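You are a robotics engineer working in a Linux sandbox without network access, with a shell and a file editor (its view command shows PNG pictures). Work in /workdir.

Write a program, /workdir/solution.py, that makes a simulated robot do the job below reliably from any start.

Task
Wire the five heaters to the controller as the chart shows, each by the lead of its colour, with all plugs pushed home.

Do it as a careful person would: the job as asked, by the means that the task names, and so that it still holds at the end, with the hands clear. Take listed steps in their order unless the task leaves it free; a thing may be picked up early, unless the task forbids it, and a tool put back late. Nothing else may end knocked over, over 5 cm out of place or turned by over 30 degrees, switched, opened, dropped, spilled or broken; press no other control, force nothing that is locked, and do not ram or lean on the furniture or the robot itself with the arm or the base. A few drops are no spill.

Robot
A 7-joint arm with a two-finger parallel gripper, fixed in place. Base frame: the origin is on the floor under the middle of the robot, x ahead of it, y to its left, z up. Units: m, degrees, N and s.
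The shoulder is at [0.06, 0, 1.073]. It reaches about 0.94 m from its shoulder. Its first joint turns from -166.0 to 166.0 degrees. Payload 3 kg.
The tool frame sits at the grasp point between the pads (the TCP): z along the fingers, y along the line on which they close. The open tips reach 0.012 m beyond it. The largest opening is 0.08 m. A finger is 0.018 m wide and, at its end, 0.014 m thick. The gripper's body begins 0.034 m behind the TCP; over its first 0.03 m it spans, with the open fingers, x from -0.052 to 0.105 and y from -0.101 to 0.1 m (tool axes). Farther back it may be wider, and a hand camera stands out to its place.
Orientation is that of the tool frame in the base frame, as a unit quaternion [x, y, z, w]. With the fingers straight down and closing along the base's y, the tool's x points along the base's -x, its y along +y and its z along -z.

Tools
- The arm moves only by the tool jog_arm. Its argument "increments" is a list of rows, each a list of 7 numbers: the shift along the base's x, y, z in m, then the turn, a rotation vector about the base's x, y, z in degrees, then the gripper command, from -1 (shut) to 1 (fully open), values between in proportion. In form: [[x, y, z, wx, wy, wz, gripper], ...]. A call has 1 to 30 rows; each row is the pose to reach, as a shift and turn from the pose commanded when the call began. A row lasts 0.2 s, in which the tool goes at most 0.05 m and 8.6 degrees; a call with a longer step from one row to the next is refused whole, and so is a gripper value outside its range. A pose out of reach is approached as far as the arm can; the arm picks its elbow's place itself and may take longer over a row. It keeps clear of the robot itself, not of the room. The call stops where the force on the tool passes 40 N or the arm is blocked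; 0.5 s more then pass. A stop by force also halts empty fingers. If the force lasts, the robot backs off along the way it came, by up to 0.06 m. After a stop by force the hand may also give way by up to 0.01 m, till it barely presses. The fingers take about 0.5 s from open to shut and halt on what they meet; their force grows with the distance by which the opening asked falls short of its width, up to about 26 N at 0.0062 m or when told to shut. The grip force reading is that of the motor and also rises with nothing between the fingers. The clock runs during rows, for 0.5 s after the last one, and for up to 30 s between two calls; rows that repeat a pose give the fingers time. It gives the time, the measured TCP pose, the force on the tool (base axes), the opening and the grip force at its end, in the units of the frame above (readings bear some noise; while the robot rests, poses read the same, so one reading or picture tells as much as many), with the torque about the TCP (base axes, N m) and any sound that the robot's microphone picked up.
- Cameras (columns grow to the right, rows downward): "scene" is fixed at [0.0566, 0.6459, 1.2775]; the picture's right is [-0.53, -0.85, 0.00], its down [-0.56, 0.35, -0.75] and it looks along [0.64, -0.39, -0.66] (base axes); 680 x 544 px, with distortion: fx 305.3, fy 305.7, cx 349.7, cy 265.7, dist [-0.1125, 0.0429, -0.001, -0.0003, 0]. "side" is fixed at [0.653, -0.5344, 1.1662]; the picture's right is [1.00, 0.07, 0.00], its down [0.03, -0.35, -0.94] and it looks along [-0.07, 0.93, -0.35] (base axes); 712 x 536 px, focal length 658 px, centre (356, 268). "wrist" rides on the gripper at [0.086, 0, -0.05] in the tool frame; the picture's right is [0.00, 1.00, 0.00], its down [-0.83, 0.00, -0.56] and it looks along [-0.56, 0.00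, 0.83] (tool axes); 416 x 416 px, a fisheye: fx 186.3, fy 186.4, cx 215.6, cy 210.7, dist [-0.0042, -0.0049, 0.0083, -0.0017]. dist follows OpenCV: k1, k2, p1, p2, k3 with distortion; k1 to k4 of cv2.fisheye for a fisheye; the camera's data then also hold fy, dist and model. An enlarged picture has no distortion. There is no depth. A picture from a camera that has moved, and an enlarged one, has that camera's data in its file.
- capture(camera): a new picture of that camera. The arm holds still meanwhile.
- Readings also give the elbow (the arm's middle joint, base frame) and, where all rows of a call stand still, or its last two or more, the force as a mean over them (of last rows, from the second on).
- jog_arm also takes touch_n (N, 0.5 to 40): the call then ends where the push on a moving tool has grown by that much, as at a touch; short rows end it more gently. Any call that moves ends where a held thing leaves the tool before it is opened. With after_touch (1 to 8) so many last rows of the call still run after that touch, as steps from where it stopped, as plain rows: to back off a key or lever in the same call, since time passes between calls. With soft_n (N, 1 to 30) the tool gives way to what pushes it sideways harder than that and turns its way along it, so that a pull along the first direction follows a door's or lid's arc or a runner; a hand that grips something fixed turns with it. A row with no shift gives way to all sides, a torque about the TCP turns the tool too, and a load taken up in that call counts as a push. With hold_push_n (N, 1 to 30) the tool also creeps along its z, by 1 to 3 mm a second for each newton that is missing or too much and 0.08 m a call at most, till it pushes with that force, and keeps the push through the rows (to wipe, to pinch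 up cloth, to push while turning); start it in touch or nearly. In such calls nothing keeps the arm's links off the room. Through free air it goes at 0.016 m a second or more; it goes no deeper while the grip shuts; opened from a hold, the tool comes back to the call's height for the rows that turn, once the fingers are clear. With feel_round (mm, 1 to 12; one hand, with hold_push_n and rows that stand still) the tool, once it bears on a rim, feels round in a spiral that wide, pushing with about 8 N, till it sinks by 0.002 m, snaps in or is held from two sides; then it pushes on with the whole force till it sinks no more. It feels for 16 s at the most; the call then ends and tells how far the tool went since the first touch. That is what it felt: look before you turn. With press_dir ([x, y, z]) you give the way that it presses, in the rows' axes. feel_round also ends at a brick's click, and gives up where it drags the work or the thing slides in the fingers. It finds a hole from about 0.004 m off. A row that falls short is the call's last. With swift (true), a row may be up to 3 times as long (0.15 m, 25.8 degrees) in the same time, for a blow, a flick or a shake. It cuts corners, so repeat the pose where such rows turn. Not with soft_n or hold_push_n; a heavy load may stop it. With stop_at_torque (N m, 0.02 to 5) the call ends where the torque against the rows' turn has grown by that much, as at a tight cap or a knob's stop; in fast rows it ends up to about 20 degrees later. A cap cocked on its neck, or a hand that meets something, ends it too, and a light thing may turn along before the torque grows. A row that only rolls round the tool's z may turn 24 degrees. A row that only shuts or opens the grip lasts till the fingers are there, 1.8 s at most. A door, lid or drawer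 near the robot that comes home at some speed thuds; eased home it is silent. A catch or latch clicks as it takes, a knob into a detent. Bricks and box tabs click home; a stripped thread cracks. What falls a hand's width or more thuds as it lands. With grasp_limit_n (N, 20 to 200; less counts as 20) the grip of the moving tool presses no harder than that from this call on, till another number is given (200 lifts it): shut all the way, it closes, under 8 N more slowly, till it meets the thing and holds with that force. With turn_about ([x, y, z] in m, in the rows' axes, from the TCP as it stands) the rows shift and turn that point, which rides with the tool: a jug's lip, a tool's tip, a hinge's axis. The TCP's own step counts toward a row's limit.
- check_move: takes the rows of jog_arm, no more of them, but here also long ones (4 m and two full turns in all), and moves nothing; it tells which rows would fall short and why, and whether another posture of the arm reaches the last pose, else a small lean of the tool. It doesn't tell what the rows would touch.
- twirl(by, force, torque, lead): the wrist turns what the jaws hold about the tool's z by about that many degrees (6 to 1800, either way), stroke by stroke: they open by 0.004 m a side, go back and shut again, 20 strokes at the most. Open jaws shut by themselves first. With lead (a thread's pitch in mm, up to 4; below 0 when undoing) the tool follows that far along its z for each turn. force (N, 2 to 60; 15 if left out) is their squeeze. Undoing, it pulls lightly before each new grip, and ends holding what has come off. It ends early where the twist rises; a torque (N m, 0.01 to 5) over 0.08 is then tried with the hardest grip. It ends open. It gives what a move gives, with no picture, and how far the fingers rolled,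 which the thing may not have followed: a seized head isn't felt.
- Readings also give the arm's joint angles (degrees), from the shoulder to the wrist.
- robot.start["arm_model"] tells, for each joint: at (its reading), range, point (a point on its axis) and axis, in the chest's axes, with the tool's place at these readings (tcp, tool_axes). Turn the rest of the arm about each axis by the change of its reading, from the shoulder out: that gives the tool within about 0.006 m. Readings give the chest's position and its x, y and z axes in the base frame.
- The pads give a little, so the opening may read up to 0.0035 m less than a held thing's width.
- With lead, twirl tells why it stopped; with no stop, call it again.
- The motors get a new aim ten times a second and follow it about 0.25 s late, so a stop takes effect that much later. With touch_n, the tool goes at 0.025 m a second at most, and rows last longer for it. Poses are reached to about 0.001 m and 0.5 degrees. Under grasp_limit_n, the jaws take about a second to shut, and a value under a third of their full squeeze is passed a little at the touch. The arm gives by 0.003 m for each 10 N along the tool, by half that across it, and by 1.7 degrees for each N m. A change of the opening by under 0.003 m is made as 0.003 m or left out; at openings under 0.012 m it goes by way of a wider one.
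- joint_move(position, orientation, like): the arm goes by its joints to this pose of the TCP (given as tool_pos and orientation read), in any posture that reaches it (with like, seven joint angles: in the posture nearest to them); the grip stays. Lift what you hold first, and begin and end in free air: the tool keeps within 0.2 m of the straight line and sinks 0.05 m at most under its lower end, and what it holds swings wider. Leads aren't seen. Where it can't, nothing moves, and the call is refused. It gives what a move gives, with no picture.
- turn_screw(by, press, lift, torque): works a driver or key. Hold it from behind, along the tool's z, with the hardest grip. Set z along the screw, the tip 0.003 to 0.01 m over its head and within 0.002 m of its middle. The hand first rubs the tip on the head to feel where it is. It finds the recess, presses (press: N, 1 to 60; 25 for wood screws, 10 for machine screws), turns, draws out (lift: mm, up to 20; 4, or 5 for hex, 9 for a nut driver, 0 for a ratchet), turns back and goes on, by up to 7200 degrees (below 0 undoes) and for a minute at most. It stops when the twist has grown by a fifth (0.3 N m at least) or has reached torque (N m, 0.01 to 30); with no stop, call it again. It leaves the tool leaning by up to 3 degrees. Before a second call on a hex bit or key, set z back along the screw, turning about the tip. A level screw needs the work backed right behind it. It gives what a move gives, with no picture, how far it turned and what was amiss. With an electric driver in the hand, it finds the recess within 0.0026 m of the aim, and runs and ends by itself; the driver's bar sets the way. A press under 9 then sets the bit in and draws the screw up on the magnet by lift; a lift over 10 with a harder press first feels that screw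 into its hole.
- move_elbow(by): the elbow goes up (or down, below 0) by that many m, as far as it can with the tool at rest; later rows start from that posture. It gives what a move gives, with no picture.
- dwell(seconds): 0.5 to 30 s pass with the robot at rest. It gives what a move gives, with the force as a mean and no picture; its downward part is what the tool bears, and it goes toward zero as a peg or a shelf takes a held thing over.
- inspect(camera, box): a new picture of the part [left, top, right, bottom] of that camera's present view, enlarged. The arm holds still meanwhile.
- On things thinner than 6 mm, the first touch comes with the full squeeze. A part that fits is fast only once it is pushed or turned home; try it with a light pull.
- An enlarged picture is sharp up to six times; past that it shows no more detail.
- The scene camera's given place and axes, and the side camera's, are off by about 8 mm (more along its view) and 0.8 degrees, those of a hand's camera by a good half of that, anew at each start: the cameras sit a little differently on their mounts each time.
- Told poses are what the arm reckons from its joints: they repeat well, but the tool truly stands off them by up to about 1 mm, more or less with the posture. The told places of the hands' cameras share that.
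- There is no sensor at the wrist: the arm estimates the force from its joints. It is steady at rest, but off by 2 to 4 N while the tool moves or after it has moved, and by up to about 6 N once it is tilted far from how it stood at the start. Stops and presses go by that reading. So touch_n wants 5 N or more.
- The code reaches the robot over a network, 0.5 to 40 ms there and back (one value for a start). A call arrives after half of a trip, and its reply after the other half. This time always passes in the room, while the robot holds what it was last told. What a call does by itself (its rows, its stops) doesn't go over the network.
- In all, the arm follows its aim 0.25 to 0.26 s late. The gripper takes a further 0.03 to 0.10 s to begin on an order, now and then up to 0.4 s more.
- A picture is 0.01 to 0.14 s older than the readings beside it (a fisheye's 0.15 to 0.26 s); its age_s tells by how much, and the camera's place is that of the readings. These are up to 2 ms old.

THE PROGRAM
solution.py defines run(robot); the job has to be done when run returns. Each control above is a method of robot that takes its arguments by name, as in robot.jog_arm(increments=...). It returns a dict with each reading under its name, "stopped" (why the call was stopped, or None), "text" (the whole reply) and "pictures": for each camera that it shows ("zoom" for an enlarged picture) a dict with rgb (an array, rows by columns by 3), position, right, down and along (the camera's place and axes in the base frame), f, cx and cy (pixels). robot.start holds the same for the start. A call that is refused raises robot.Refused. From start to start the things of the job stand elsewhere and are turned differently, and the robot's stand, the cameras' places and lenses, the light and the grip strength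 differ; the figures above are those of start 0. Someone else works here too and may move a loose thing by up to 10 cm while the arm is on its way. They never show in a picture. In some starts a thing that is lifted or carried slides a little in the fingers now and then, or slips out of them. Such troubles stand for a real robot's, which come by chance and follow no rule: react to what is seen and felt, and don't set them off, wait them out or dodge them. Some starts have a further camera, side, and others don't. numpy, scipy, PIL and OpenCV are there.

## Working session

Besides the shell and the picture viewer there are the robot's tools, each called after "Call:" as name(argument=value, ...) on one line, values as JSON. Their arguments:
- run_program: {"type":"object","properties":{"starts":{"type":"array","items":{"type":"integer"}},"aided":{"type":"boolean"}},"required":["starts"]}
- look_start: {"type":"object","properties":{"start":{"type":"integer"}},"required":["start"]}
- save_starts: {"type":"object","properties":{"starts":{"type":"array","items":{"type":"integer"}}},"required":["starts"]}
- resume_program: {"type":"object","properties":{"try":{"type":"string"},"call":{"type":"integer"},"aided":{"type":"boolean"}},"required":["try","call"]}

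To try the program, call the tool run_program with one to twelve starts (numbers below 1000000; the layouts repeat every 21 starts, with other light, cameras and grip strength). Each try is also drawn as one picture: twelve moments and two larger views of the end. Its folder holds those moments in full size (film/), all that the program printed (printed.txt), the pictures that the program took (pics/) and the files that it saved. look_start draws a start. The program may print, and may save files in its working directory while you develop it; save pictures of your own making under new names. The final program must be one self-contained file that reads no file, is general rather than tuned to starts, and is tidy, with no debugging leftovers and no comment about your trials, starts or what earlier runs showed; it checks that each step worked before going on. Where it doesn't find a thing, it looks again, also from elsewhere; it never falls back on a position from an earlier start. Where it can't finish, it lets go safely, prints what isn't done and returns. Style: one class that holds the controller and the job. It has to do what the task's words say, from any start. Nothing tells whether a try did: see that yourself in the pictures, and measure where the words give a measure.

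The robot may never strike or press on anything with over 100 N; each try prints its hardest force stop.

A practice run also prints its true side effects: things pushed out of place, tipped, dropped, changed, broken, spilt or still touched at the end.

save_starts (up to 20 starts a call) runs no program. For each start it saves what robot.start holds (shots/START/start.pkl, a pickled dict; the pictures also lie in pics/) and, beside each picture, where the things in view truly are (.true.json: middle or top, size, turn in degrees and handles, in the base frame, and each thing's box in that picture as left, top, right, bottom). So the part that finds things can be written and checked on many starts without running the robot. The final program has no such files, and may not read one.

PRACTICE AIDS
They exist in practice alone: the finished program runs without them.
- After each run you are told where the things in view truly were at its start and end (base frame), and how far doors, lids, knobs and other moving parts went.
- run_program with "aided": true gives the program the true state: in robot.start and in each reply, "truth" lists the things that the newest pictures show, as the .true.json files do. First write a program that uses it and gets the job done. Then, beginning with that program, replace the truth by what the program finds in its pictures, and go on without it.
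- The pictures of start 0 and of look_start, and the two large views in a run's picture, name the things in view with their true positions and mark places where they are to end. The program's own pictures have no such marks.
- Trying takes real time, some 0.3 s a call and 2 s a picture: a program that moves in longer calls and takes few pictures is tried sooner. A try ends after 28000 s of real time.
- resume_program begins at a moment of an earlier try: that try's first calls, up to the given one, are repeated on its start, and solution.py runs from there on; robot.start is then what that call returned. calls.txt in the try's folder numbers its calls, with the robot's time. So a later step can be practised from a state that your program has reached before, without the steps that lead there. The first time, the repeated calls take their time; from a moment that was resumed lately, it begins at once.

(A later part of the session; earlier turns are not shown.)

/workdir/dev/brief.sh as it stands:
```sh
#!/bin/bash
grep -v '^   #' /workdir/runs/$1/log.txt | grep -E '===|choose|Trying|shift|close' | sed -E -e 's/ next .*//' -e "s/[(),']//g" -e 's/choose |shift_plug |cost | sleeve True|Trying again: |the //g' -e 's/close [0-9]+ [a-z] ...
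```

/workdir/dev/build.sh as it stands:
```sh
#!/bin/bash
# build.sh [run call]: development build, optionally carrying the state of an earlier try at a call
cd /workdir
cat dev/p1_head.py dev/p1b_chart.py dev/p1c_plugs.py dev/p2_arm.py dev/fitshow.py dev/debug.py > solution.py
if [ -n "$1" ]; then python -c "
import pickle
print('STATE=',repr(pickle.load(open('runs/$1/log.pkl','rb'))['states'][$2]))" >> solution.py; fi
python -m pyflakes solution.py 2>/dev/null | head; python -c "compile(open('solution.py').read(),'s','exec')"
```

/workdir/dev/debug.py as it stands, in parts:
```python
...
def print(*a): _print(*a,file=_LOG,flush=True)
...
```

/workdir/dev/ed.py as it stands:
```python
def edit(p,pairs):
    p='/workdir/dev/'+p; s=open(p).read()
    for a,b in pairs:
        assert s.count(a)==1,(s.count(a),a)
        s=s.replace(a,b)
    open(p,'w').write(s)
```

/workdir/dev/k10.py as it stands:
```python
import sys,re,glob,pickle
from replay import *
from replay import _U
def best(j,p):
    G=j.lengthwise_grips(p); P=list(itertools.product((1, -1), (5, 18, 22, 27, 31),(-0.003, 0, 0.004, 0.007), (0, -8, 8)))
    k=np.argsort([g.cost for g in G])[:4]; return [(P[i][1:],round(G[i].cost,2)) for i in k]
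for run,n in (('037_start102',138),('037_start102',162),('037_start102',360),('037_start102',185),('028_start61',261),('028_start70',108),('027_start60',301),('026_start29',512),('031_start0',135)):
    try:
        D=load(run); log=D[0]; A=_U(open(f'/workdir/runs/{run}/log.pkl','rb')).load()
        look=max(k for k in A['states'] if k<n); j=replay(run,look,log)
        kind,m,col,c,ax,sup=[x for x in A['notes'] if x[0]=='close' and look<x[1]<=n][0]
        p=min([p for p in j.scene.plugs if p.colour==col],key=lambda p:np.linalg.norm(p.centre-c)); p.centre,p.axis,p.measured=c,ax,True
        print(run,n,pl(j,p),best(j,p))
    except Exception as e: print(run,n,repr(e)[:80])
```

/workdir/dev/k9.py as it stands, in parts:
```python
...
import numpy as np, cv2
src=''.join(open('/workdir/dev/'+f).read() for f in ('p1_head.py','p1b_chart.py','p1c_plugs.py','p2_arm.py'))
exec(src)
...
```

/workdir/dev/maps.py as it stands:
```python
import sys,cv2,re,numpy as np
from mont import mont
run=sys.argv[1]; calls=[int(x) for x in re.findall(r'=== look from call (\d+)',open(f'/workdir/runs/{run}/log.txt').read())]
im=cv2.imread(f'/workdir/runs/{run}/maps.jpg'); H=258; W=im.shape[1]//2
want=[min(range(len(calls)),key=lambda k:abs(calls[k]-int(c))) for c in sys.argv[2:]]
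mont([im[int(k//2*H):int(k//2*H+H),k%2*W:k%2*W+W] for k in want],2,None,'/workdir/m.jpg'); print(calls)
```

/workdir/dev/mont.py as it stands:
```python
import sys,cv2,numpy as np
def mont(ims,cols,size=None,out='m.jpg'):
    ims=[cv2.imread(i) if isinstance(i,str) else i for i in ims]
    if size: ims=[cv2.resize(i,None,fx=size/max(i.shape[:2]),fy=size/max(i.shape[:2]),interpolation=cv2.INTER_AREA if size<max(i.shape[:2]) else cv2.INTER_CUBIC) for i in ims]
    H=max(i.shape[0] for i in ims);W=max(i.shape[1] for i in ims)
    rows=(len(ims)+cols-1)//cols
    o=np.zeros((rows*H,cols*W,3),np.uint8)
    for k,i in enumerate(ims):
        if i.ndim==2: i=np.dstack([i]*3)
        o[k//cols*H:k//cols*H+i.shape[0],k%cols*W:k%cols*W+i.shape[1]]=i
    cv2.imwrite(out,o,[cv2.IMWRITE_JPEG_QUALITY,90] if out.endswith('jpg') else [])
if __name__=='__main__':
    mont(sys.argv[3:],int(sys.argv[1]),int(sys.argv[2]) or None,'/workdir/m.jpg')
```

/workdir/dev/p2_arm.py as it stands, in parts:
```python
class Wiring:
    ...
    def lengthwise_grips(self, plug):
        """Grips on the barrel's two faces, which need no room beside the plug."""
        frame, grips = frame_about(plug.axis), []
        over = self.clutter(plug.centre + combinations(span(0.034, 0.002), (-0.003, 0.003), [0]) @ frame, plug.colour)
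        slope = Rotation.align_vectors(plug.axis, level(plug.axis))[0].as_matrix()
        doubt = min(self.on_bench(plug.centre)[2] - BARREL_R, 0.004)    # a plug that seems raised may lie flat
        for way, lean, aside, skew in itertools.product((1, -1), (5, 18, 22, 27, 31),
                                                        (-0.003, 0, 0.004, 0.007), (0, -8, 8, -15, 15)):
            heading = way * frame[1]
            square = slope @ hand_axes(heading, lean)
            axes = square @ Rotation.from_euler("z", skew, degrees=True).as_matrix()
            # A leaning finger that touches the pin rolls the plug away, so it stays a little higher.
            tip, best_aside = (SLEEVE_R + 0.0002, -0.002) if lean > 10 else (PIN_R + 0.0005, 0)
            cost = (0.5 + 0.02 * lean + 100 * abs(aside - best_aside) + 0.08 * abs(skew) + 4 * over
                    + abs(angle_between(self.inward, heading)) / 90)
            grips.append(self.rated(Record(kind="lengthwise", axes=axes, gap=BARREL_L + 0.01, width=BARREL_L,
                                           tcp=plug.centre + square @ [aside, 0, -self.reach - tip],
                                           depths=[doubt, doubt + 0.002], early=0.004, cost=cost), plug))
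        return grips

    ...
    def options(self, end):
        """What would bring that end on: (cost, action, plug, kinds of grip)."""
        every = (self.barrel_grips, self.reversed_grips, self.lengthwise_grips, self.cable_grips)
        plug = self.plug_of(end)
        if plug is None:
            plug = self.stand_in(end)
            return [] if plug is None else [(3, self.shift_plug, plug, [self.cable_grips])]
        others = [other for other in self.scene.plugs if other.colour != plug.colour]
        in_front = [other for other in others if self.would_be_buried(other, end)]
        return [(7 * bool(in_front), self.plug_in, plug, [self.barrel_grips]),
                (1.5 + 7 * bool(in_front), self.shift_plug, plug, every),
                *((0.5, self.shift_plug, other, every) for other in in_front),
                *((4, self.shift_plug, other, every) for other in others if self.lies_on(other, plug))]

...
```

```bash
cd /workdir/dev; python - <<'P'
from ed import edit
edit('p2_arm.py',[("(-0.003, 0, 0.004, 0.007), (0, -8, 8, -15, 15)):","(-0.003, 0, 0.004, 0.007, 0.009), (0, -4, 4, -8, 8)):"),
("0.08 * abs(skew)","0.05 * skew ** 2"),
("7 * bool(in_front), self.plug_in","10 * bool(in_front), self.plug_in"),
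("1.5 + 7 * bool(in_front)","1.5 + 10 * bool(in_front)")])
P
sed -i 's/(-0.003, 0, 0.004, 0.007), (0, -8, 8))/(-0.003, 0, 0.004, 0.007, 0.009), (0, -4, 4, -8, 8))/' k10.py;  python k10.py 2>&1 | sed 's/np.float64//g' | cut -c1-130; python replay.py 037_start102 37 | sed 's/np.float64//g' | tail -7; grep -n "def lengthwise_grips" -A22 p2_arm.py
```

```text
037_start102 138 yellow1 [345, -20, 8] -67 [((31, 0, 8), (5.39)), ((27, 0.004, 8), (5.71)), ((27, 0.007, 8), (6.01)), ((22, 0.009,
037_start102 162 yellow1 [354, -13, 8] -74 [((27, 0.007, 4), (3.41)), ((27, 0.009, 4), (3.61)), ((31, 0.004, 4), (4.28)), ((31, 0,
037_start102 360 yellow1 [363, -13, 8] -75 [((27, 0.009, 0), (2.65)), ((27, 0.007, 4), (3.25)), ((27, 0.009, 4), (3.45)), ((31, 0.
037_start102 185 green0 [-45, -19, 8] 83 [((27, -0.003, 0), (2.21)), ((31, -0.003, 0), (2.29)), ((27, 0, 0), (2.31)), ((31, 0, 0),
028_start61 261 green1 [406, -13, 8] -80 [((27, 0.004, 0), (2.36)), ((31, 0.004, 0), (2.44)), ((27, 0.007, 0), (2.66)), ((31, 0.00
028_start70 108 yellow1 [371, -19, 8] -81 [((27, -0.003, 0), (1.76)), ((27, 0, 0), (1.86)), ((31, 0, 0), (1.94)), ((31, -0.003, 0)
027_start60 301 yellow1 [366, -19, 8] -76 [((31, -0.003, 0), (1.94)), ((31, 0, 0), (2.04)), ((27, 0.004, 0), (2.36)), ((22, 0.007,
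026_start29 512 red0 [-33, -20, 9] 109 [((31, 0.009, 0), (2.45)), ((31, 0.004, 4), (2.75)), ((27, 0.007, 4), (2.97)), ((31, 0.007,
031_start0 135 yellow1 [347, -16, 7] -81 [((31, -0.003, 0), (1.99)), ((27, 0, 0), (2.01)), ((31, 0, 0), (2.09)), ((27, 0.004, 0), 
    ('blue', 1) 10 plug_in ('blue', 1) [0.12]
    ('blue', 1) 11.5 shift_plug ('blue', 1) [0.12, 1.62, (1.4), (4.1)]
    ('blue', 1) 0.5 shift_plug ('yellow', 1) [inf, inf, inf, (8.85)]
    ('black', 0) 10 plug_in ('black', 0) [inf]
    ('black', 0) 11.5 shift_plug ('black', 0) [inf, 2.62, (0.6), (8.3)]
    ('black', 0) 0.5 shift_plug ('green', 0) [inf, inf, (1.96), inf]
  -> shift_plug ('green', 0) lengthwise [-43. -24.  24.] 1.96 green0 [-43, -155, 7] 80 6.2 s
410:    def lengthwise_grips(self, plug):
411-        """Grips on the barrel's two faces, which need no room beside the plug."""
412-        frame, grips = frame_about(plug.axis), []
413-        over = self.clutter(plug.centre + combinations(span(0.034, 0.002), (-0.003, 0.003), [0]) @ frame, plug.colour)
414-        slope = Rotation.align_vectors(plug.axis, level(plug.axis))[0].as_matrix()
415-        doubt = min(self.on_bench(plug.centre)[2] - BARREL_R, 0.004)    # a plug that seems raised may lie flat
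416-        for way, lean, aside, skew in itertools.product((1, -1), (5, 18, 22, 27, 31),
417-                                                        (-0.003, 0, 0.004, 0.007, 0.009), (0, -4, 4, -8, 8)):
418-            heading = way * frame[1]
419-            square = slope @ hand_axes(heading, lean)
420-            axes = square @ Rotation.from_euler("z", skew, degrees=True).as_matrix()
421-            # A leaning finger that touches the pin rolls the plug away, so it stays a little higher.
422-            tip, best_aside = (SLEEVE_R + 0.0002, -0.002) if lean > 10 else (PIN_R + 0.0005, 0)
423-            cost = (0.5 + 0.02 * lean + 100 * abs(aside - best_aside) + 0.05 * skew ** 2 + 4 * over
424-                    + abs(angle_between(self.inward, heading)) / 90)
425-            grips.append(self.rated(Record(kind="lengthwise", axes=axes, gap=BARREL_L + 0.01, width=BARREL_L,
426-                                           tcp=plug.centre + square @ [aside, 0, -self.reach - tip],
427-                                           depths=[doubt, doubt + 0.002], early=0.004, cost=cost), plug))
428-        return grips
429-
430-    def cable_grips(self, plug):
431-        """Grips on the cable where it lies flat, the nearer to the plug the better."""
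432-        grips = []
```

```bash
cd /workdir; dev/build.sh; cp dev/p2_arm.py dev/p2_arm_v8.py
```

```text
(no output)
```

Call:
run_program(starts=[102,114,115,116,117,118,119,120,121,122,123,124])

```text
start 102: the program ran to its end; ended at 1032 s after 510 calls; force stops 0; side effects: none; picture: runs/044_start102/film.png
truly, at the start (base frame, m): red lead middle [0.502, 0.184, 0.733]; red plug middle [0.269, 0.354, 0.737], turned 48.0 degrees; red plug middle [0.706, -0.017, 0.737], turned -137.0 degrees; yellow lead middle [0.576, 0.251, 0.733]; yellow plug middle [0.34, 0.42, 0.737], turned -132.0 degrees; yellow plug middle [0.826, 0.106, 0.737], turned -121.0 degrees; blue lead middle [0.58, 0.089, 0.733]; blue plug middle [0.375, 0.291, 0.737], turned -124.0 degrees; blue plug middle [0.789, -0.114, 0.737], turned 47.0 degrees; green lead middle [0.702, 0.155, 0.733]; green plug middle [0.536, 0.394, 0.737], turned 39.0 degrees; green plug middle [0.893, -0.064, 0.737], turned -137.0 degrees; black lead middle [0.607, 0.211, 0.733]; black plug middle [0.433, 0.445, 0.737], turned -131.0 degrees; black plug middle [0.783, -0.024, 0.737], turned 37.0 degrees
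truly, at the end (base frame, m): red lead middle [0.563, 0.209, 0.744]; red plug middle [0.513, 0.436, 0.766], turned 121.0 degrees; red plug middle [0.777, 0.172, 0.76], turned -45.0 degrees; yellow lead middle [0.61, 0.202, 0.741]; yellow plug middle [0.549, 0.4, 0.766], turned 120.0 degrees; yellow plug middle [0.818, 0.131, 0.76], turned -45.0 degrees; blue lead middle [0.592, 0.167, 0.742]; blue plug middle [0.584, 0.365, 0.766], turned 127.0 degrees; blue plug middle [0.736, 0.213, 0.76], turned -47.0 degrees; green lead middle [0.671, 0.117, 0.743]; green plug middle [0.619, 0.329, 0.766], turned 85.0 degrees; green plug middle [0.9, 0.049, 0.76], turned -44.0 degrees; black lead middle [0.639, 0.133, 0.744]; black plug middle [0.655, 0.294, 0.766], turned 134.0 degrees; black plug middle [0.859, 0.09, 0.76], turned -44.0 degrees
real 1149 cpu 78 seated 10 53:L-gre0 76:L-bla0 249:C-yel1 256:lead was caught or lost on way 271:C-yel1 357:L-bla1 456:L-gre1

start 114: the program ran to its end; ended at 953 s after 470 calls; force stops 0; side effects: none; picture: runs/044_start114/film.png
truly, at the start (base frame, m): red lead middle [0.483, 0.422, 0.735]; red plug middle [0.244, 0.592, 0.737], turned -124.0 degrees; red plug middle [0.731, 0.267, 0.737], turned 58.0 degrees; yellow lead middle [0.526, 0.384, 0.733]; yellow plug middle [0.32, 0.591, 0.737], turned -126.0 degrees; yellow plug middle [0.721, 0.166, 0.737], turned 44.0 degrees; blue lead middle [0.437, 0.267, 0.733]; blue plug middle [0.223, 0.466, 0.737], turned 49.0 degrees; blue plug middle [0.601, 0.032, 0.737], turned -160.0 degrees; green lead middle [0.649, 0.305, 0.733]; green plug middle [0.448, 0.519, 0.737], turned 43.0 degrees; green plug middle [0.846, 0.088, 0.737], turned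 -138.0 degrees; black lead middle [0.532, 0.233, 0.733]; black plug middle [0.34, 0.455, 0.737], turned -140.0 degrees; black plug middle [0.726, 0.011, 0.737], turned 41.0 degrees
truly, at the end (base frame, m): red lead middle [0.486, 0.367, 0.741]; red plug middle [0.442, 0.577, 0.766], turned -46.0 degrees; red plug middle [0.706, 0.313, 0.76], turned 137.0 degrees; yellow lead middle [0.52, 0.336, 0.741]; yellow plug middle [0.478, 0.542, 0.766], turned 134.0 degrees; yellow plug middle [0.747, 0.272, 0.76], turned 137.0 degrees; blue lead middle [0.483, 0.321, 0.743]; blue plug middle [0.513, 0.506, 0.766], turned -45.0 degrees; blue plug middle [0.665, 0.354, 0.76], turned -47.0 degrees; green lead middle [0.653, 0.277, 0.74]; green plug middle [0.549, 0.471, 0.766], turned -44.0 degrees; green plug middle [0.829, 0.19, 0.76], turned -45.0 degrees; black lead middle [0.576, 0.25, 0.745]; black plug middle [0.584, 0.436, 0.766], turned 132.0 degrees; black plug middle [0.788, 0.231, 0.76], turned -44.0 degrees
real 1005 cpu 77 seated 10 52:L-gre1 75:L-red1 127:L-gre0 270:L-yel1 384:L-yel0

start 115: the program ran to its end; ended at 886 s after 445 calls; force stops 0; side effects: none; picture: runs/044_start115/film.png
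truly, at the start (base frame, m): red lead middle [0.516, 0.318, 0.733]; red plug middle [0.306, 0.524, 0.737], turned -135.0 degrees; red plug middle [0.728, 0.115, 0.737], turned 46.0 degrees; yellow lead middle [0.499, 0.419, 0.733]; yellow plug middle [0.277, 0.611, 0.737], turned -132.0 degrees; yellow plug middle [0.723, 0.228, 0.737], turned 64.0 degrees; blue lead middle [0.494, 0.275, 0.733]; blue plug middle [0.293, 0.489, 0.737], turned 44.0 degrees; blue plug middle [0.695, 0.06, 0.737], turned 46.0 degrees; green lead middle [0.659, 0.368, 0.733]; green plug middle [0.455, 0.58, 0.737], turned 44.0 degrees; green plug middle [0.86, 0.153, 0.737], turned -137.0 degrees; black lead middle [0.629, 0.283, 0.733]; black plug middle [0.411, 0.48, 0.737], turned -132.0 degrees; black plug middle [0.849, 0.088, 0.737], turned 49.0 degrees; scrap tray middle [0.106, 0.682, 0.745], turned -45.0 degrees
truly, at the end (base frame, m): red lead middle [0.526, 0.386, 0.743]; red plug middle [0.478, 0.612, 0.766], turned -55.0 degrees; red plug middle [0.742, 0.349, 0.76], turned 142.0 degrees; yellow lead middle [0.555, 0.369, 0.74]; yellow plug middle [0.513, 0.577, 0.766], turned -45.0 degrees; yellow plug middle [0.783, 0.308, 0.76], turned -44.0 degrees; blue lead middle [0.515, 0.36, 0.744]; blue plug middle [0.549, 0.542, 0.766], turned -44.0 degrees; blue plug middle [0.701, 0.39, 0.76], turned -48.0 degrees; green lead middle [0.637, 0.283, 0.745]; green plug middle [0.584, 0.506, 0.766], turned -41.0 degrees; green plug middle [0.864, 0.225, 0.76], turned -43.0 degrees; black lead middle [0.634, 0.269, 0.742]; black plug middle [0.619, 0.471, 0.766], turned 134.0 degrees; black plug middle [0.824, 0.266, 0.76], turned -45.0 degrees
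real 1000 cpu 72 seated 10 56:L-gre1 108:L-gre0 330:L-blu0

start 116: the program ran to its end; ended at 967 s after 465 calls; force stops 0; side effects: none; picture: runs/044_start116/film.png
truly, at the start (base frame, m): red lead middle [0.492, 0.206, 0.733]; red plug middle [0.285, 0.415, 0.737], turned -135.0 degrees; red plug middle [0.701, -0.001, 0.737], turned 44.0 degrees; yellow lead middle [0.592, 0.333, 0.733]; yellow plug middle [0.375, 0.531, 0.737], turned -134.0 degrees; yellow plug middle [0.796, 0.123, 0.737], turned 43.0 degrees; blue lead middle [0.548, 0.126, 0.733]; blue plug middle [0.334, 0.328, 0.737], turned -134.0 degrees; blue plug middle [0.764, -0.074, 0.737], turned 47.0 degrees; green lead middle [0.638, 0.233, 0.733]; green plug middle [0.438, 0.449, 0.737], turned 43.0 degrees; green plug middle [0.834, 0.015, 0.737], turned -138.0 degrees; black lead middle [0.541, 0.281, 0.733]; black plug middle [0.366, 0.517, 0.737], turned -142.0 degrees; black plug middle [0.716, 0.045, 0.737], turned 37.0 degrees
truly, at the end (base frame, m): red lead middle [0.507, 0.277, 0.745]; red plug middle [0.443, 0.506, 0.766], turned -45.0 degrees; red plug middle [0.706, 0.242, 0.76], turned 136.0 degrees; yellow lead middle [0.52, 0.258, 0.743]; yellow plug middle [0.478, 0.471, 0.766], turned -45.0 degrees; yellow plug middle [0.747, 0.201, 0.76], turned -45.0 degrees; blue lead middle [0.543, 0.232, 0.744]; blue plug middle [0.513, 0.436, 0.766], turned -45.0 degrees; blue plug middle [0.665, 0.283, 0.76], turned 136.0 degrees; green lead middle [0.604, 0.189, 0.742]; green plug middle [0.549, 0.4, 0.766], turned -45.0 degrees; green plug middle [0.83, 0.119, 0.76], turned -45.0 degrees; black lead middle [0.622, 0.224, 0.741]; black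 plug middle [0.584, 0.365, 0.766], turned -45.0 degrees; black plug middle [0.788, 0.16, 0.76], turned 136.0 degrees
real 1064 cpu 79 seated 10 55:L-yel1 107:L-yel0 157:L-gre0 237:L-bla0 411:L-gre1

start 117: the program ran to its end; ended at 988 s after 483 calls; force stops 0; side effects: none; picture: runs/044_start117/film.png
truly, at the start (base frame, m): red lead middle [0.476, 0.289, 0.733]; red plug middle [0.268, 0.497, 0.737], turned -135.0 degrees; red plug middle [0.686, 0.084, 0.737], turned 46.0 degrees; yellow lead middle [0.499, 0.371, 0.733]; yellow plug middle [0.288, 0.574, 0.738], turned -145.0 degrees; yellow plug middle [0.707, 0.164, 0.738], turned -139.0 degrees; blue lead middle [0.478, 0.214, 0.733]; blue plug middle [0.265, 0.417, 0.737], turned 48.0 degrees; blue plug middle [0.691, 0.011, 0.737], turned 49.0 degrees; green lead middle [0.626, 0.355, 0.733]; green plug middle [0.413, 0.558, 0.737], turned 46.0 degrees; green plug middle [0.836, 0.15, 0.737], turned -134.0 degrees; black lead middle [0.629, 0.264, 0.733]; black plug middle [0.393, 0.425, 0.737], turned -129.0 degrees; black plug middle [0.845, 0.077, 0.737], turned 54.0 degrees; scrap tray middle [0.071, 0.646, 0.745], turned -45.0 degrees
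truly, at the end (base frame, m): red lead middle [0.491, 0.353, 0.743]; red plug middle [0.442, 0.577, 0.766], turned 132.0 degrees; red plug middle [0.706, 0.313, 0.76], turned 136.0 degrees; yellow lead middle [0.521, 0.329, 0.741]; yellow plug middle [0.478, 0.542, 0.766], turned 87.0 degrees; yellow plug middle [0.747, 0.272, 0.76], turned 135.0 degrees; blue lead middle [0.478, 0.326, 0.743]; blue plug middle [0.513, 0.506, 0.766], turned 134.0 degrees; blue plug middle [0.665, 0.354, 0.76], turned 137.0 degrees; green lead middle [0.6, 0.255, 0.746]; green plug middle [0.549, 0.471, 0.766], turned -45.0 degrees; green plug middle [0.829, 0.19, 0.76], turned -45.0 degrees; black lead middle [0.622, 0.232, 0.74]; black plug middle [0.584, 0.436, 0.766], turned 134.0 degrees; black plug middle [0.788, 0.231, 0.76], turned -47.0 degrees
real 1156 cpu 78 seated 10 53:L-gre1 105:L-gre0 336:L-gre1 361:L-bla1 414:green plug is not where it was seen 429:L-gre1

start 118: the program ran to its end; ended at 1139 s after 730 calls; force stops 0; side effects: none; picture: runs/044_start118/film.png
truly, at the start (base frame, m): red lead middle [0.445, 0.382, 0.733]; red plug middle [0.238, 0.592, 0.737], turned -136.0 degrees; red plug middle [0.653, 0.175, 0.737], turned 45.0 degrees; yellow lead middle [0.612, 0.407, 0.733]; yellow plug middle [0.382, 0.584, 0.737], turned -137.0 degrees; yellow plug middle [0.846, 0.235, 0.737], turned 42.0 degrees; blue lead middle [0.493, 0.275, 0.733]; blue plug middle [0.282, 0.481, 0.737], turned 47.0 degrees; blue plug middle [0.703, 0.07, 0.737], turned 48.0 degrees; green lead middle [0.605, 0.398, 0.733]; green plug middle [0.408, 0.611, 0.737], turned 50.0 degrees; green plug middle [0.816, 0.201, 0.737], turned -123.0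 degrees; black lead middle [0.705, 0.357, 0.733]; black plug middle [0.493, 0.557, 0.737], turned -134.0 degrees; black plug middle [0.897, 0.138, 0.737], turned 42.0 degrees
truly, at the end (base frame, m): red lead middle [0.483, 0.432, 0.744]; red plug middle [0.443, 0.648, 0.766], turned -37.0 degrees; red plug middle [0.706, 0.384, 0.76], turned -47.0 degrees; yellow lead middle [0.534, 0.389, 0.74]; yellow plug middle [0.478, 0.612, 0.766], turned 134.0 degrees; yellow plug middle [0.747, 0.343, 0.76], turned -46.0 degrees; blue lead middle [0.479, 0.396, 0.743]; blue plug middle [0.513, 0.577, 0.766], turned 123.0 degrees; blue plug middle [0.665, 0.425, 0.76], turned 138.0 degrees; green lead middle [0.6, 0.323, 0.743]; green plug middle [0.549, 0.542, 0.766], turned -41.0 degrees; green plug middle [0.829, 0.261, 0.76], turned -49.0 degrees; black lead middle [0.609, 0.289, 0.748]; black plug middle [0.584, 0.506, 0.766], turned -44.0 degrees; black plug middle [0.788, 0.302, 0.76], turned 135.0 degrees
real 1361 cpu 95 seated 10 69:L-gre1 108:L-yel1 159:L-gre0 212:B-yel1 263:L-bla0 386:L-yel0 561:L-yel1 645:C-bla1

start 119: the program ran to its end; ended at 893 s after 557 calls; force stops 0; side effects: none; picture: runs/044_start119/film.png
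truly, at the start (base frame, m): red lead middle [0.509, 0.176, 0.733]; red plug middle [0.304, 0.386, 0.737], turned -136.0 degrees; red plug middle [0.717, -0.032, 0.737], turned 45.0 degrees; yellow lead middle [0.623, 0.281, 0.733]; yellow plug middle [0.402, 0.474, 0.737], turned -135.0 degrees; yellow plug middle [0.846, 0.089, 0.737], turned -140.0 degrees; blue lead middle [0.565, 0.07, 0.733]; blue plug middle [0.348, 0.268, 0.737], turned 49.0 degrees; blue plug middle [0.782, -0.129, 0.737], turned 50.0 degrees; green lead middle [0.721, 0.157, 0.733]; green plug middle [0.52, 0.372, 0.742], turned 58.0 degrees; green plug middle [0.926, -0.053, 0.737], turned -137.0 degrees; black lead middle [0.677, 0.112, 0.733]; black plug middle [0.462, 0.313, 0.737], turned -133.0 degrees; black plug middle [0.894, -0.087, 0.737], turned 48.0 degrees; scrap tray middle [0.141, 0.505, 0.745], turned -45.0 degrees
truly, at the end (base frame, m): red lead middle [0.559, 0.214, 0.743]; red plug middle [0.513, 0.435, 0.766], turned 119.0 degrees; red plug middle [0.777, 0.172, 0.76], turned 135.0 degrees; yellow lead middle [0.591, 0.19, 0.741]; yellow plug middle [0.549, 0.4, 0.766], turned -43.0 degrees; yellow plug middle [0.818, 0.131, 0.76], turned 136.0 degrees; blue lead middle [0.554, 0.179, 0.743]; blue plug middle [0.584, 0.365, 0.766], turned -41.0 degrees; blue plug middle [0.736, 0.213, 0.76], turned -49.0 degrees; green lead middle [0.671, 0.113, 0.746]; green plug middle [0.619, 0.33, 0.766], turned 30.0 degrees; green plug middle [0.9, 0.049, 0.76], turned -43.0 degrees; black lead middle [0.674, 0.092, 0.741]; black plug middle [0.655, 0.294, 0.766], turned 134.0 degrees; black plug middle [0.859, 0.09, 0.76], turned -44.0 degrees
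real 1067 cpu 82 seated 10 92:L-yel1 151:L-yel0 211:L-gre0 233:L-gre1

start 120: the program ran to its end; ended at 923 s after 455 calls; force stops 0; side effects: none; picture: runs/044_start120/film.png
truly, at the start (base frame, m): red lead middle [0.443, 0.457, 0.733]; red plug middle [0.272, 0.696, 0.737], turned -144.0 degrees; red plug middle [0.616, 0.22, 0.737], turned 36.0 degrees; yellow lead middle [0.552, 0.481, 0.733]; yellow plug middle [0.346, 0.69, 0.737], turned -135.0 degrees; yellow plug middle [0.721, 0.248, 0.738], turned 4.0 degrees; blue lead middle [0.509, 0.257, 0.733]; blue plug middle [0.303, 0.467, 0.737], turned 46.0 degrees; blue plug middle [0.714, 0.047, 0.737], turned 47.0 degrees; green lead middle [0.665, 0.385, 0.733]; green plug middle [0.476, 0.607, 0.737], turned 41.0 degrees; green plug middle [0.855, 0.164, 0.737], turned -140.0 degrees; black lead middle [0.607, 0.336, 0.733]; black plug middle [0.456, 0.581, 0.741], turned 36.0 degrees; black plug middle [0.811, 0.124, 0.737], turned -134.0 degrees
truly, at the end (base frame, m): red lead middle [0.488, 0.446, 0.742]; red plug middle [0.443, 0.648, 0.766], turned -42.0 degrees; red plug middle [0.706, 0.384, 0.76], turned -71.0 degrees; yellow lead middle [0.525, 0.43, 0.742]; yellow plug middle [0.478, 0.612, 0.766], turned 134.0 degrees; yellow plug middle [0.747, 0.343, 0.76], turned -45.0 degrees; blue lead middle [0.486, 0.389, 0.743]; blue plug middle [0.513, 0.577, 0.766], turned -47.0 degrees; blue plug middle [0.665, 0.425, 0.76], turned -48.0 degrees; green lead middle [0.611, 0.333, 0.741]; green plug middle [0.549, 0.542, 0.766], turned 134.0 degrees; green plug middle [0.829, 0.261, 0.76], turned -46.0 degrees; black lead middle [0.605, 0.321, 0.743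]; black plug middle [0.584, 0.506, 0.766], turned -41.0 degrees; black plug middle [0.788, 0.302, 0.76], turned -44.0 degrees
real 1056 cpu 80 seated 10 57:L-gre1 109:L-yel0 161:L-gre0 339:L-yel1

start 121: the program ran to its end; ended at 943 s after 461 calls; force stops 0; side effects: none; picture: runs/044_start121/film.png
truly, at the start (base frame, m): red lead middle [0.442, 0.422, 0.733]; red plug middle [0.244, 0.636, 0.737], turned 37.0 degrees; red plug middle [0.647, 0.214, 0.737], turned 43.0 degrees; yellow lead middle [0.541, 0.469, 0.735]; yellow plug middle [0.382, 0.715, 0.737], turned 35.0 degrees; yellow plug middle [0.652, 0.203, 0.753], turned 90.0 degrees; blue lead middle [0.433, 0.416, 0.733]; blue plug middle [0.277, 0.665, 0.737], turned 36.0 degrees; blue plug middle [0.593, 0.169, 0.737], turned 35.0 degrees; green lead middle [0.549, 0.506, 0.733]; green plug middle [0.337, 0.708, 0.737], turned 38.0 degrees; green plug middle [0.756, 0.301, 0.737], turned -132.0 degrees; black lead middle [0.57, 0.379, 0.733]; black plug middle [0.391, 0.608, 0.737], turned -152.0 degrees; black plug middle [0.79, 0.186, 0.737], turned 54.0 degrees
truly, at the end (base frame, m): red lead middle [0.488, 0.426, 0.745]; red plug middle [0.443, 0.648, 0.766], turned -46.0 degrees; red plug middle [0.706, 0.384, 0.76], turned -46.0 degrees; yellow lead middle [0.523, 0.393, 0.743]; yellow plug middle [0.478, 0.612, 0.766], turned -45.0 degrees; yellow plug middle [0.747, 0.343, 0.76], turned -47.0 degrees; blue lead middle [0.488, 0.4, 0.746]; blue plug middle [0.513, 0.577, 0.766], turned 134.0 degrees; blue plug middle [0.665, 0.425, 0.76], turned 137.0 degrees; green lead middle [0.598, 0.329, 0.746]; green plug middle [0.549, 0.542, 0.766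], turned -44.0 degrees; green plug middle [0.829, 0.261, 0.76], turned -44.0 degrees; black lead middle [0.614, 0.346, 0.742]; black plug middle [0.584, 0.506, 0.766], turned -45.0 degrees; black plug middle [0.789, 0.302, 0.76], turned -44.0 degrees
real 1104 cpu 86 seated 10 52:L-gre1 104:L-yel0 127:L-gre0 150:L-bla0 201:L-red1

start 122: the program ran to its end; ended at 874 s after 428 calls; force stops 0; side effects: none; picture: runs/044_start122/film.png
truly, at the start (base frame, m): red lead middle [0.492, 0.277, 0.733]; red plug middle [0.285, 0.486, 0.737], turned -135.0 degrees; red plug middle [0.701, 0.07, 0.737], turned 45.0 degrees; yellow lead middle [0.454, 0.393, 0.733]; yellow plug middle [0.238, 0.592, 0.737], turned -134.0 degrees; yellow plug middle [0.672, 0.196, 0.737], turned -140.0 degrees; blue lead middle [0.482, 0.205, 0.733]; blue plug middle [0.277, 0.416, 0.737], turned 45.0 degrees; blue plug middle [0.687, -0.006, 0.737], turned 47.0 degrees; green lead middle [0.646, 0.307, 0.733]; green plug middle [0.454, 0.531, 0.737], turned 41.0 degrees; green plug middle [0.831, 0.079, 0.737], turned -141.0 degrees; black lead middle [0.606, 0.3, 0.734]; black plug middle [0.361, 0.462, 0.737], turned 48.0 degrees; black plug middle [0.85, 0.137, 0.737], turned -128.0 degrees
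truly, at the end (base frame, m): red lead middle [0.492, 0.352, 0.743]; red plug middle [0.443, 0.577, 0.766], turned -46.0 degrees; red plug middle [0.706, 0.313, 0.76], turned 138.0 degrees; yellow lead middle [0.519, 0.334, 0.741]; yellow plug middle [0.478, 0.542, 0.766], turned -44.0 degrees; yellow plug middle [0.747, 0.272, 0.76], turned -46.0 degrees; blue lead middle [0.475, 0.33, 0.743]; blue plug middle [0.513, 0.506, 0.766], turned 130.0 degrees; blue plug middle [0.665, 0.354, 0.76], turned 137.0 degrees; green lead middle [0.603, 0.254, 0.742]; green plug middle [0.549, 0.471, 0.766], turned 134.0 degrees; green plug middle [0.829, 0.19, 0.76], turned 138.0 degrees; black lead middle [0.584, 0.235, 0.742]; black plug middle [0.584, 0.436, 0.766], turned -44.0 degrees; black plug middle [0.788, 0.231, 0.76], turned -46.0 degrees
real 1021 cpu 71 seated 10 55:L-bla1 107:L-gre0 374:L-gre1

start 123: the program ran to its end; ended at 963 s after 481 calls; force stops 0; side effects: none; picture: runs/044_start123/film.png
truly, at the start (base frame, m): red lead middle [0.502, 0.184, 0.733]; red plug middle [0.269, 0.354, 0.737], turned 48.0 degrees; red plug middle [0.706, -0.017, 0.737], turned -137.0 degrees; yellow lead middle [0.576, 0.251, 0.733]; yellow plug middle [0.34, 0.42, 0.737], turned -132.0 degrees; yellow plug middle [0.826, 0.106, 0.737], turned -121.0 degrees; blue lead middle [0.58, 0.089, 0.733]; blue plug middle [0.375, 0.291, 0.737], turned -124.0 degrees; blue plug middle [0.789, -0.114, 0.737], turned 47.0 degrees; green lead middle [0.702, 0.155, 0.733]; green plug middle [0.536, 0.394, 0.737], turned 39.0 degrees; green plug middle [0.893, -0.064, 0.737], turned -137.0 degrees; black lead middle [0.607, 0.211, 0.733]; black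 plug middle [0.433, 0.445, 0.737], turned -131.0 degrees; black plug middle [0.783, -0.024, 0.737], turned 37.0 degrees
truly, at the end (base frame, m): red lead middle [0.57, 0.21, 0.743]; red plug middle [0.513, 0.435, 0.766], turned -20.0 degrees; red plug middle [0.777, 0.172, 0.76], turned -45.0 degrees; yellow lead middle [0.6, 0.19, 0.742]; yellow plug middle [0.548, 0.4, 0.766], turned -38.0 degrees; yellow plug middle [0.818, 0.131, 0.76], turned -45.0 degrees; blue lead middle [0.622, 0.171, 0.742]; blue plug middle [0.584, 0.365, 0.766], turned 134.0 degrees; blue plug middle [0.736, 0.213, 0.76], turned -46.0 degrees; green lead middle [0.68, 0.12, 0.742]; green plug middle [0.619, 0.329, 0.766], turned -44.0 degrees; green plug middle [0.9, 0.049, 0.76], turned -44.0 degrees; black lead middle [0.638, 0.139, 0.743]; black plug middle [0.655, 0.294, 0.766], turned 133.0 degrees; black plug middle [0.859, 0.09, 0.76], turned -45.0 degrees
real 1113 cpu 74 seated 10 53:L-gre0 76:L-bla0 250:L-yel1 334:L-yel1 427:L-gre1

start 124: the program ran to its end; ended at 1183 s after 561 calls; force stops 0; side effects: none; picture: runs/044_start124/film.png
truly, at the start (base frame, m): red lead middle [0.468, 0.388, 0.733]; red plug middle [0.239, 0.572, 0.737], turned -129.0 degrees; red plug middle [0.697, 0.203, 0.737], turned 49.0 degrees; yellow lead middle [0.542, 0.269, 0.733]; yellow plug middle [0.334, 0.476, 0.737], turned -137.0 degrees; yellow plug middle [0.75, 0.061, 0.737], turned -151.0 degrees; blue lead middle [0.552, 0.157, 0.733]; blue plug middle [0.351, 0.371, 0.737], turned 44.0 degrees; blue plug middle [0.754, -0.058, 0.737], turned 46.0 degrees; green lead middle [0.568, 0.34, 0.733]; green plug middle [0.341, 0.528, 0.737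], turned 49.0 degrees; green plug middle [0.791, 0.15, 0.737], turned -134.0 degrees; black lead middle [0.64, 0.287, 0.733]; black plug middle [0.442, 0.504, 0.737], turned -138.0 degrees; black plug middle [0.841, 0.073, 0.737], turned 44.0 degrees
truly, at the end (base frame, m): red lead middle [0.448, 0.332, 0.741]; red plug middle [0.407, 0.542, 0.766], turned -42.0 degrees; red plug middle [0.671, 0.278, 0.76], turned 136.0 degrees; yellow lead middle [0.499, 0.28, 0.743]; yellow plug middle [0.443, 0.506, 0.766], turned -44.0 degrees; yellow plug middle [0.712, 0.237, 0.76], turned 154.0 degrees; blue lead middle [0.479, 0.268, 0.745]; blue plug middle [0.478, 0.471, 0.766], turned -45.0 degrees; blue plug middle [0.63, 0.319, 0.76], turned 138.0 degrees; green lead middle [0.565, 0.214, 0.749]; green plug middle [0.513, 0.435, 0.766], turned -42.0 degrees; green plug middle [0.794, 0.155, 0.76], turned -45.0 degrees; black lead middle [0.573, 0.238, 0.745]; black plug middle [0.549, 0.4, 0.766], turned -46.0 degrees; black plug middle [0.753, 0.196, 0.76], turned 133.0 degrees
real 1268 cpu 105 seated 10 53:L-bla1 75:L-red1 98:L-gre1 120:L-blu1 172:L-gre0 194:L-bla0 336:L-yel1 449:L-yel0 480:yellow plug sits askew in fingers
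```

```bash
cd /workdir; dev/brief.sh 044_start117 | tail -7; echo; dev/brief.sh 044_start118 | tail -4; echo; dev/brief.sh 044_start124 | tail -4; grep -h "^held 4[78]" runs/044_start124/log.txt; cd dev; python maps.py 044_start117 323 346 402 415 >/dev/null
```

```text
294 | plug_in red 0 barrel 0.12 |  [-155.2 -187.4 7.5] yaw 92.6 pitch -0.0 sup [0.87 0.96] 
325 | green 1 lengthwise 1.42 |  [443.5 -35. 7.5] yaw -110.3 pitch -0.0 sup [0.96 0.77] | -> [464 -135 7] -90 
346 | black 1 lengthwise 1.18 |  [545.7 -68.7 7.5] yaw -74.6 pitch 0.0 sup [0.48 0.9 ] | -> [546 -175 7] -75 
371 | plug_in black 1 barrel 0.12 |  [ 551.2 -177.2 7.5] yaw -85.8 pitch -0.0 sup [0.86 0.92] 
402 | green 1 reversed 1.62 |  [ 428.2 -241.4 7.5] yaw -164.6 pitch 0.0 sup [0.69 0.85] sleeve False | green plug is not where it was seen. 
415 | green 1 lengthwise 1.92 |  [ 428.5 -241. 7.5] yaw -164.6 pitch 0.0 sup [0.96 0.84] | -> [449 -205 7] -105 
439 | plug_in green 1 barrel 0.12 |  [ 453.5 -205.4 7.5] yaw -134.6 pitch -0.0 sup [0.78 0.96] 

571 | plug_in yellow 1 barrel 0.12 |  [ 435.6 -197.4 7.5] yaw -101.0 pitch -0.0 sup [0.8 0.89] 
603 | black 1 cable 5.23 | -> [410 -115 7] -68 
656 | plug_in black 1 barrel 0.12 |  [ 446.1 -265.3 7.5] yaw -69.8 pitch -0.0 sup [0.88 0.73] 
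686 | plug_in green 1 barrel 0.12 |  [ 475.8 -134.8 7.5] yaw -89.5 pitch -0.0 sup [0.79 0.89] 

438 | yellow 0 lengthwise 1.35 |  [ -94.4 -105.7 7.5] yaw 88.5 pitch -0.0 sup [1. 0.86] | -> [-94 -145 7] 88 
459 | plug_in yellow 0 barrel 0.12 |  [ -94.9 -146. 7.5] yaw 88.2 pitch -0.0 sup [0.81 0.94] | yellow plug sits askew in fingers. 
485 | plug_in yellow 0 barrel 0.12 |  [-106.2 -147.3 7.5] yaw 62.5 pitch -0.0 sup [0.7 0.66] 
517 | plug_in red 0 barrel 0.12 |  [-210.1 -101.9 7.5] yaw 93.2 pitch -0.0 sup [0.76 0.59] 
held 480 yellow tool [-0.7  1.   9.4] pitch 73.2 yaw 0.8 sup [0.74] sleeve True
```

View /workdir/m.jpg

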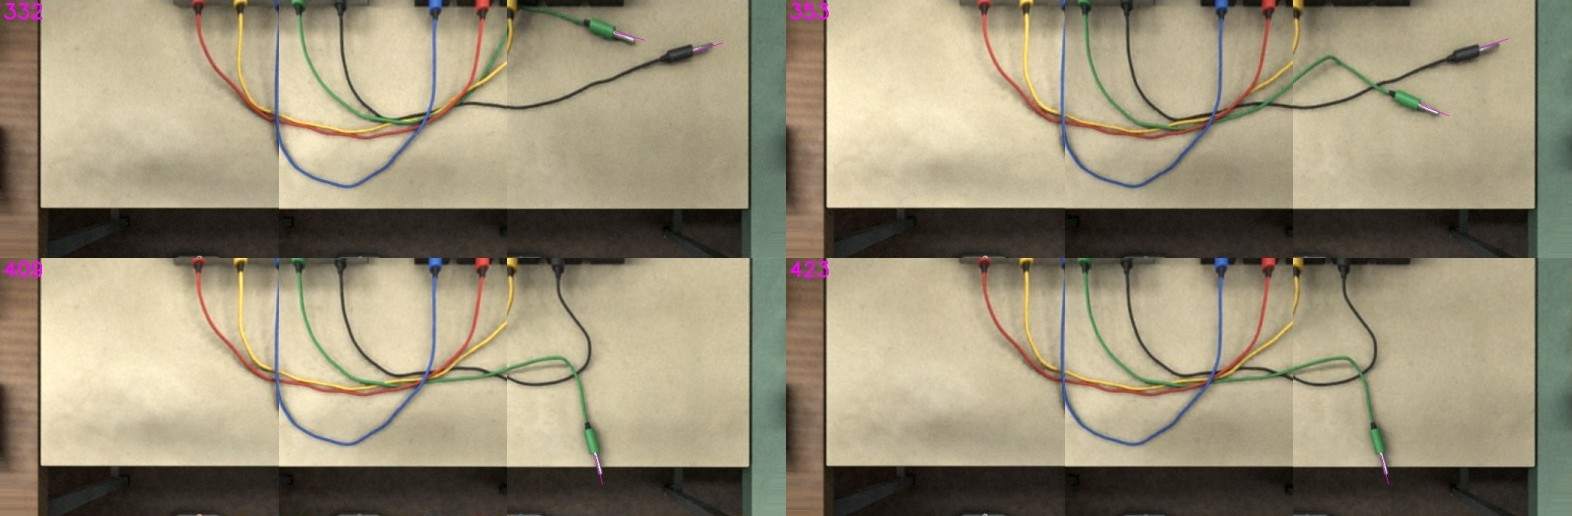

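```bash
cd /workdir/dev; cp ../m.jpg ../a.jpg; python maps.py 044_start118 540 571 603 656 >/dev/null; cp ../m.jpg ../b.jpg; cp ../a.jpg ../m.jpg; grep -E "#6(4[5-9]|5[0-5]) " ../runs/044_start118/log.txt | cut -c1-135
```

```text
   #645 t962.5 d[0.2, 85.0, -146.4] w[2, -8, -66]  p[424.5, -108.5, 88.4] F[-1, -1, 0] g0.0796 q[28, 48, -14, 86, 15, 48, 30] 
   #646 t964.3 d[-0.2, 0.5, -51.1] w[0, 0, 0]  p[424.5, -107.7, 37.8] F[-1, -1, 1] g0.0197 q[28, 54, -13, 84, 15, 44, 30] 
   #647 t966.2 d[-0.1, -0.2, -25.5] w[0, 0, 0] {'touch_n': 6} p[424.5, -108.1, 12.3] F[-1, -1, 1] g0.0197 q[27, 57, -12, 83, 16, 42, 30
   #648 t967.7 d[-0.1, 0.2, -4.0] w[0, 0, 0] {'touch_n': 6} p[424.3, -107.8, 12.2] F[-1, 0, 1] g0.0197 q[27, 57, -12, 82, 15, 43, 30] [
   #649 t968.4 d[0.0, 0.0, 0.7] w[0, 0, 0]  p[424.3, -107.8, 12.2] F[-1, 0, 1] g0.0197 q[27, 57, -12, 82, 15, 43, 30] 
   #650 t969.8 d[0.0, 0.0, 0.0] w[0, 0, 0]  p[424.4, -107.8, 12.2] F[-1, 0, 1] g0.0027 q[27, 57, -12, 82, 15, 43, 30] 
   #651 t973.0 d[0.0, 0.0, 65.8] w[0, 0, 0] {'touch_n': 14} p[424.2, -107.8, 78.5] F[-1, 0, 0] g0.0027 q[28, 49, -14, 86, 14, 47, 30] 
   #652 t980.4 d[-159.5, -67.2, 0.0] w[0, 0, 0] {'touch_n': 14} p[264.5, -174.3, 78.7] F[0, 0, 0] g0.0027 q[41, 31, -13, 118, 13, 32, 4
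   #653 t984.5 d[0.0, 0.0, -66.5] w[0, 0, 0] {'touch_n': 6} p[264.9, -174.5, 18.3] F[0, -1, 3] g0.0027 q[39, 39, -10, 116, 15, 26, 39] 
   #654 t985.7 d[0.0, 0.0, 0.0] w[0, 0, 0]  p[265.2, -175.0, 17.9] F[1, -1, 4] g0.0194 q[39, 39, -10, 116, 15, 26, 38] 
   #655 t988.6 d[0.0, 0.0, 60.1] w[0, 0, 0] {'touch_n': 9} p[265.0, -174.9, 77.6] F[0, 1, -1] g0.0197 q[40, 31, -13, 118, 12, 32, 40] 
```

```bash
cd /workdir; python - <<'P'
import re,glob
out=[]
for f in sorted(glob.glob('runs/0*_start*/log.txt')):
    r=int(f[5:8])
    if r not in (26,27,28,32,37,44): continue
    ts=[(int(m[3]),m[1]) for l in open(f) if l.startswith('plugs') for m in re.finditer(r'(\w+) \[(-?\d+), (-?\d+),',l)]
    first=[int(m[3]) for m in re.finditer(r'(\w+) \[(-?\d+), (-?\d+),',next((l for l in open(f) if l.startswith('plugs')),''))]
    if ts: out.append((min(ts),min(first),f[5:-8]))
out.sort(); print(len(out)); print(out[:12])
P
cat dev/exp_9.py | head -30; cd dev; python maps.py 031_start0 470 490 510 560 >/dev/null
```

```text
63
[((-276, 'blue1'), -276, '027_start51'), ((-275, 'blue1'), -275, '032_start93'), ((-274, 'blue1'), -273, '044_start114'), ((-263, 'black1'), -237, '044_start118'), ((-247, 'blue0'), -235, '027_start47'), ((-246, 'blue0'), -245, '032_start96'), ((-246, 'blue0'), -236, '032_start89'), ((-246, 'blue0'), -235, '037_start110'), ((-245, 'blue0'), -245, '026_start33'), ((-245, 'blue0'), -244, '037_start108'), ((-245, 'blue1'), -244, '044_start122'), ((-244, 'blue0'), -244, '028_start66')]
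def wire(s):
    for k in range(3):
        up=s.on_bench(s.tcp)[2]
        if not s.jog((0.235-up)*UP,step=0.01,touch_n=9): break
        pull=np.array(s.reading['contact_force']); _print('pull',s.on_bench(s.origin+pull).round(1),(pull@s.axes).round(1),s.on_bench(s.tcp))
        s.set_gap(0.08,now=False)
        s.jog(-0.05*UP,step=0.01)
        heading=angle_between(s.inward,-s.axes[:,0])
        target=-100*np.sign(heading) if abs(heading)>30 else 140
        s.jog(s.tcp*0,s.turn_to(hand_axes(s.inward*1 if 0 else -s.axes[:,0],0)),touch_n=9)
        s.jog(turn=(target-heading)*UP,touch_n=9)
        _print('turned',round(heading),round(angle_between(s.inward,-s.axes[:,0])),s.reading['contact_force'])
    _print('end',k,s.on_bench(s.tcp))
    shots(s,'end')
    cv2.imwrite('x.jpg',np.vstack([np.hstack(s.tiles[k:k+3]) for k in range(0,len(s.tiles),3)])); s.tiles=[]
Dev.wire=wire; Dev.free_hand=lambda s,*a:None
```

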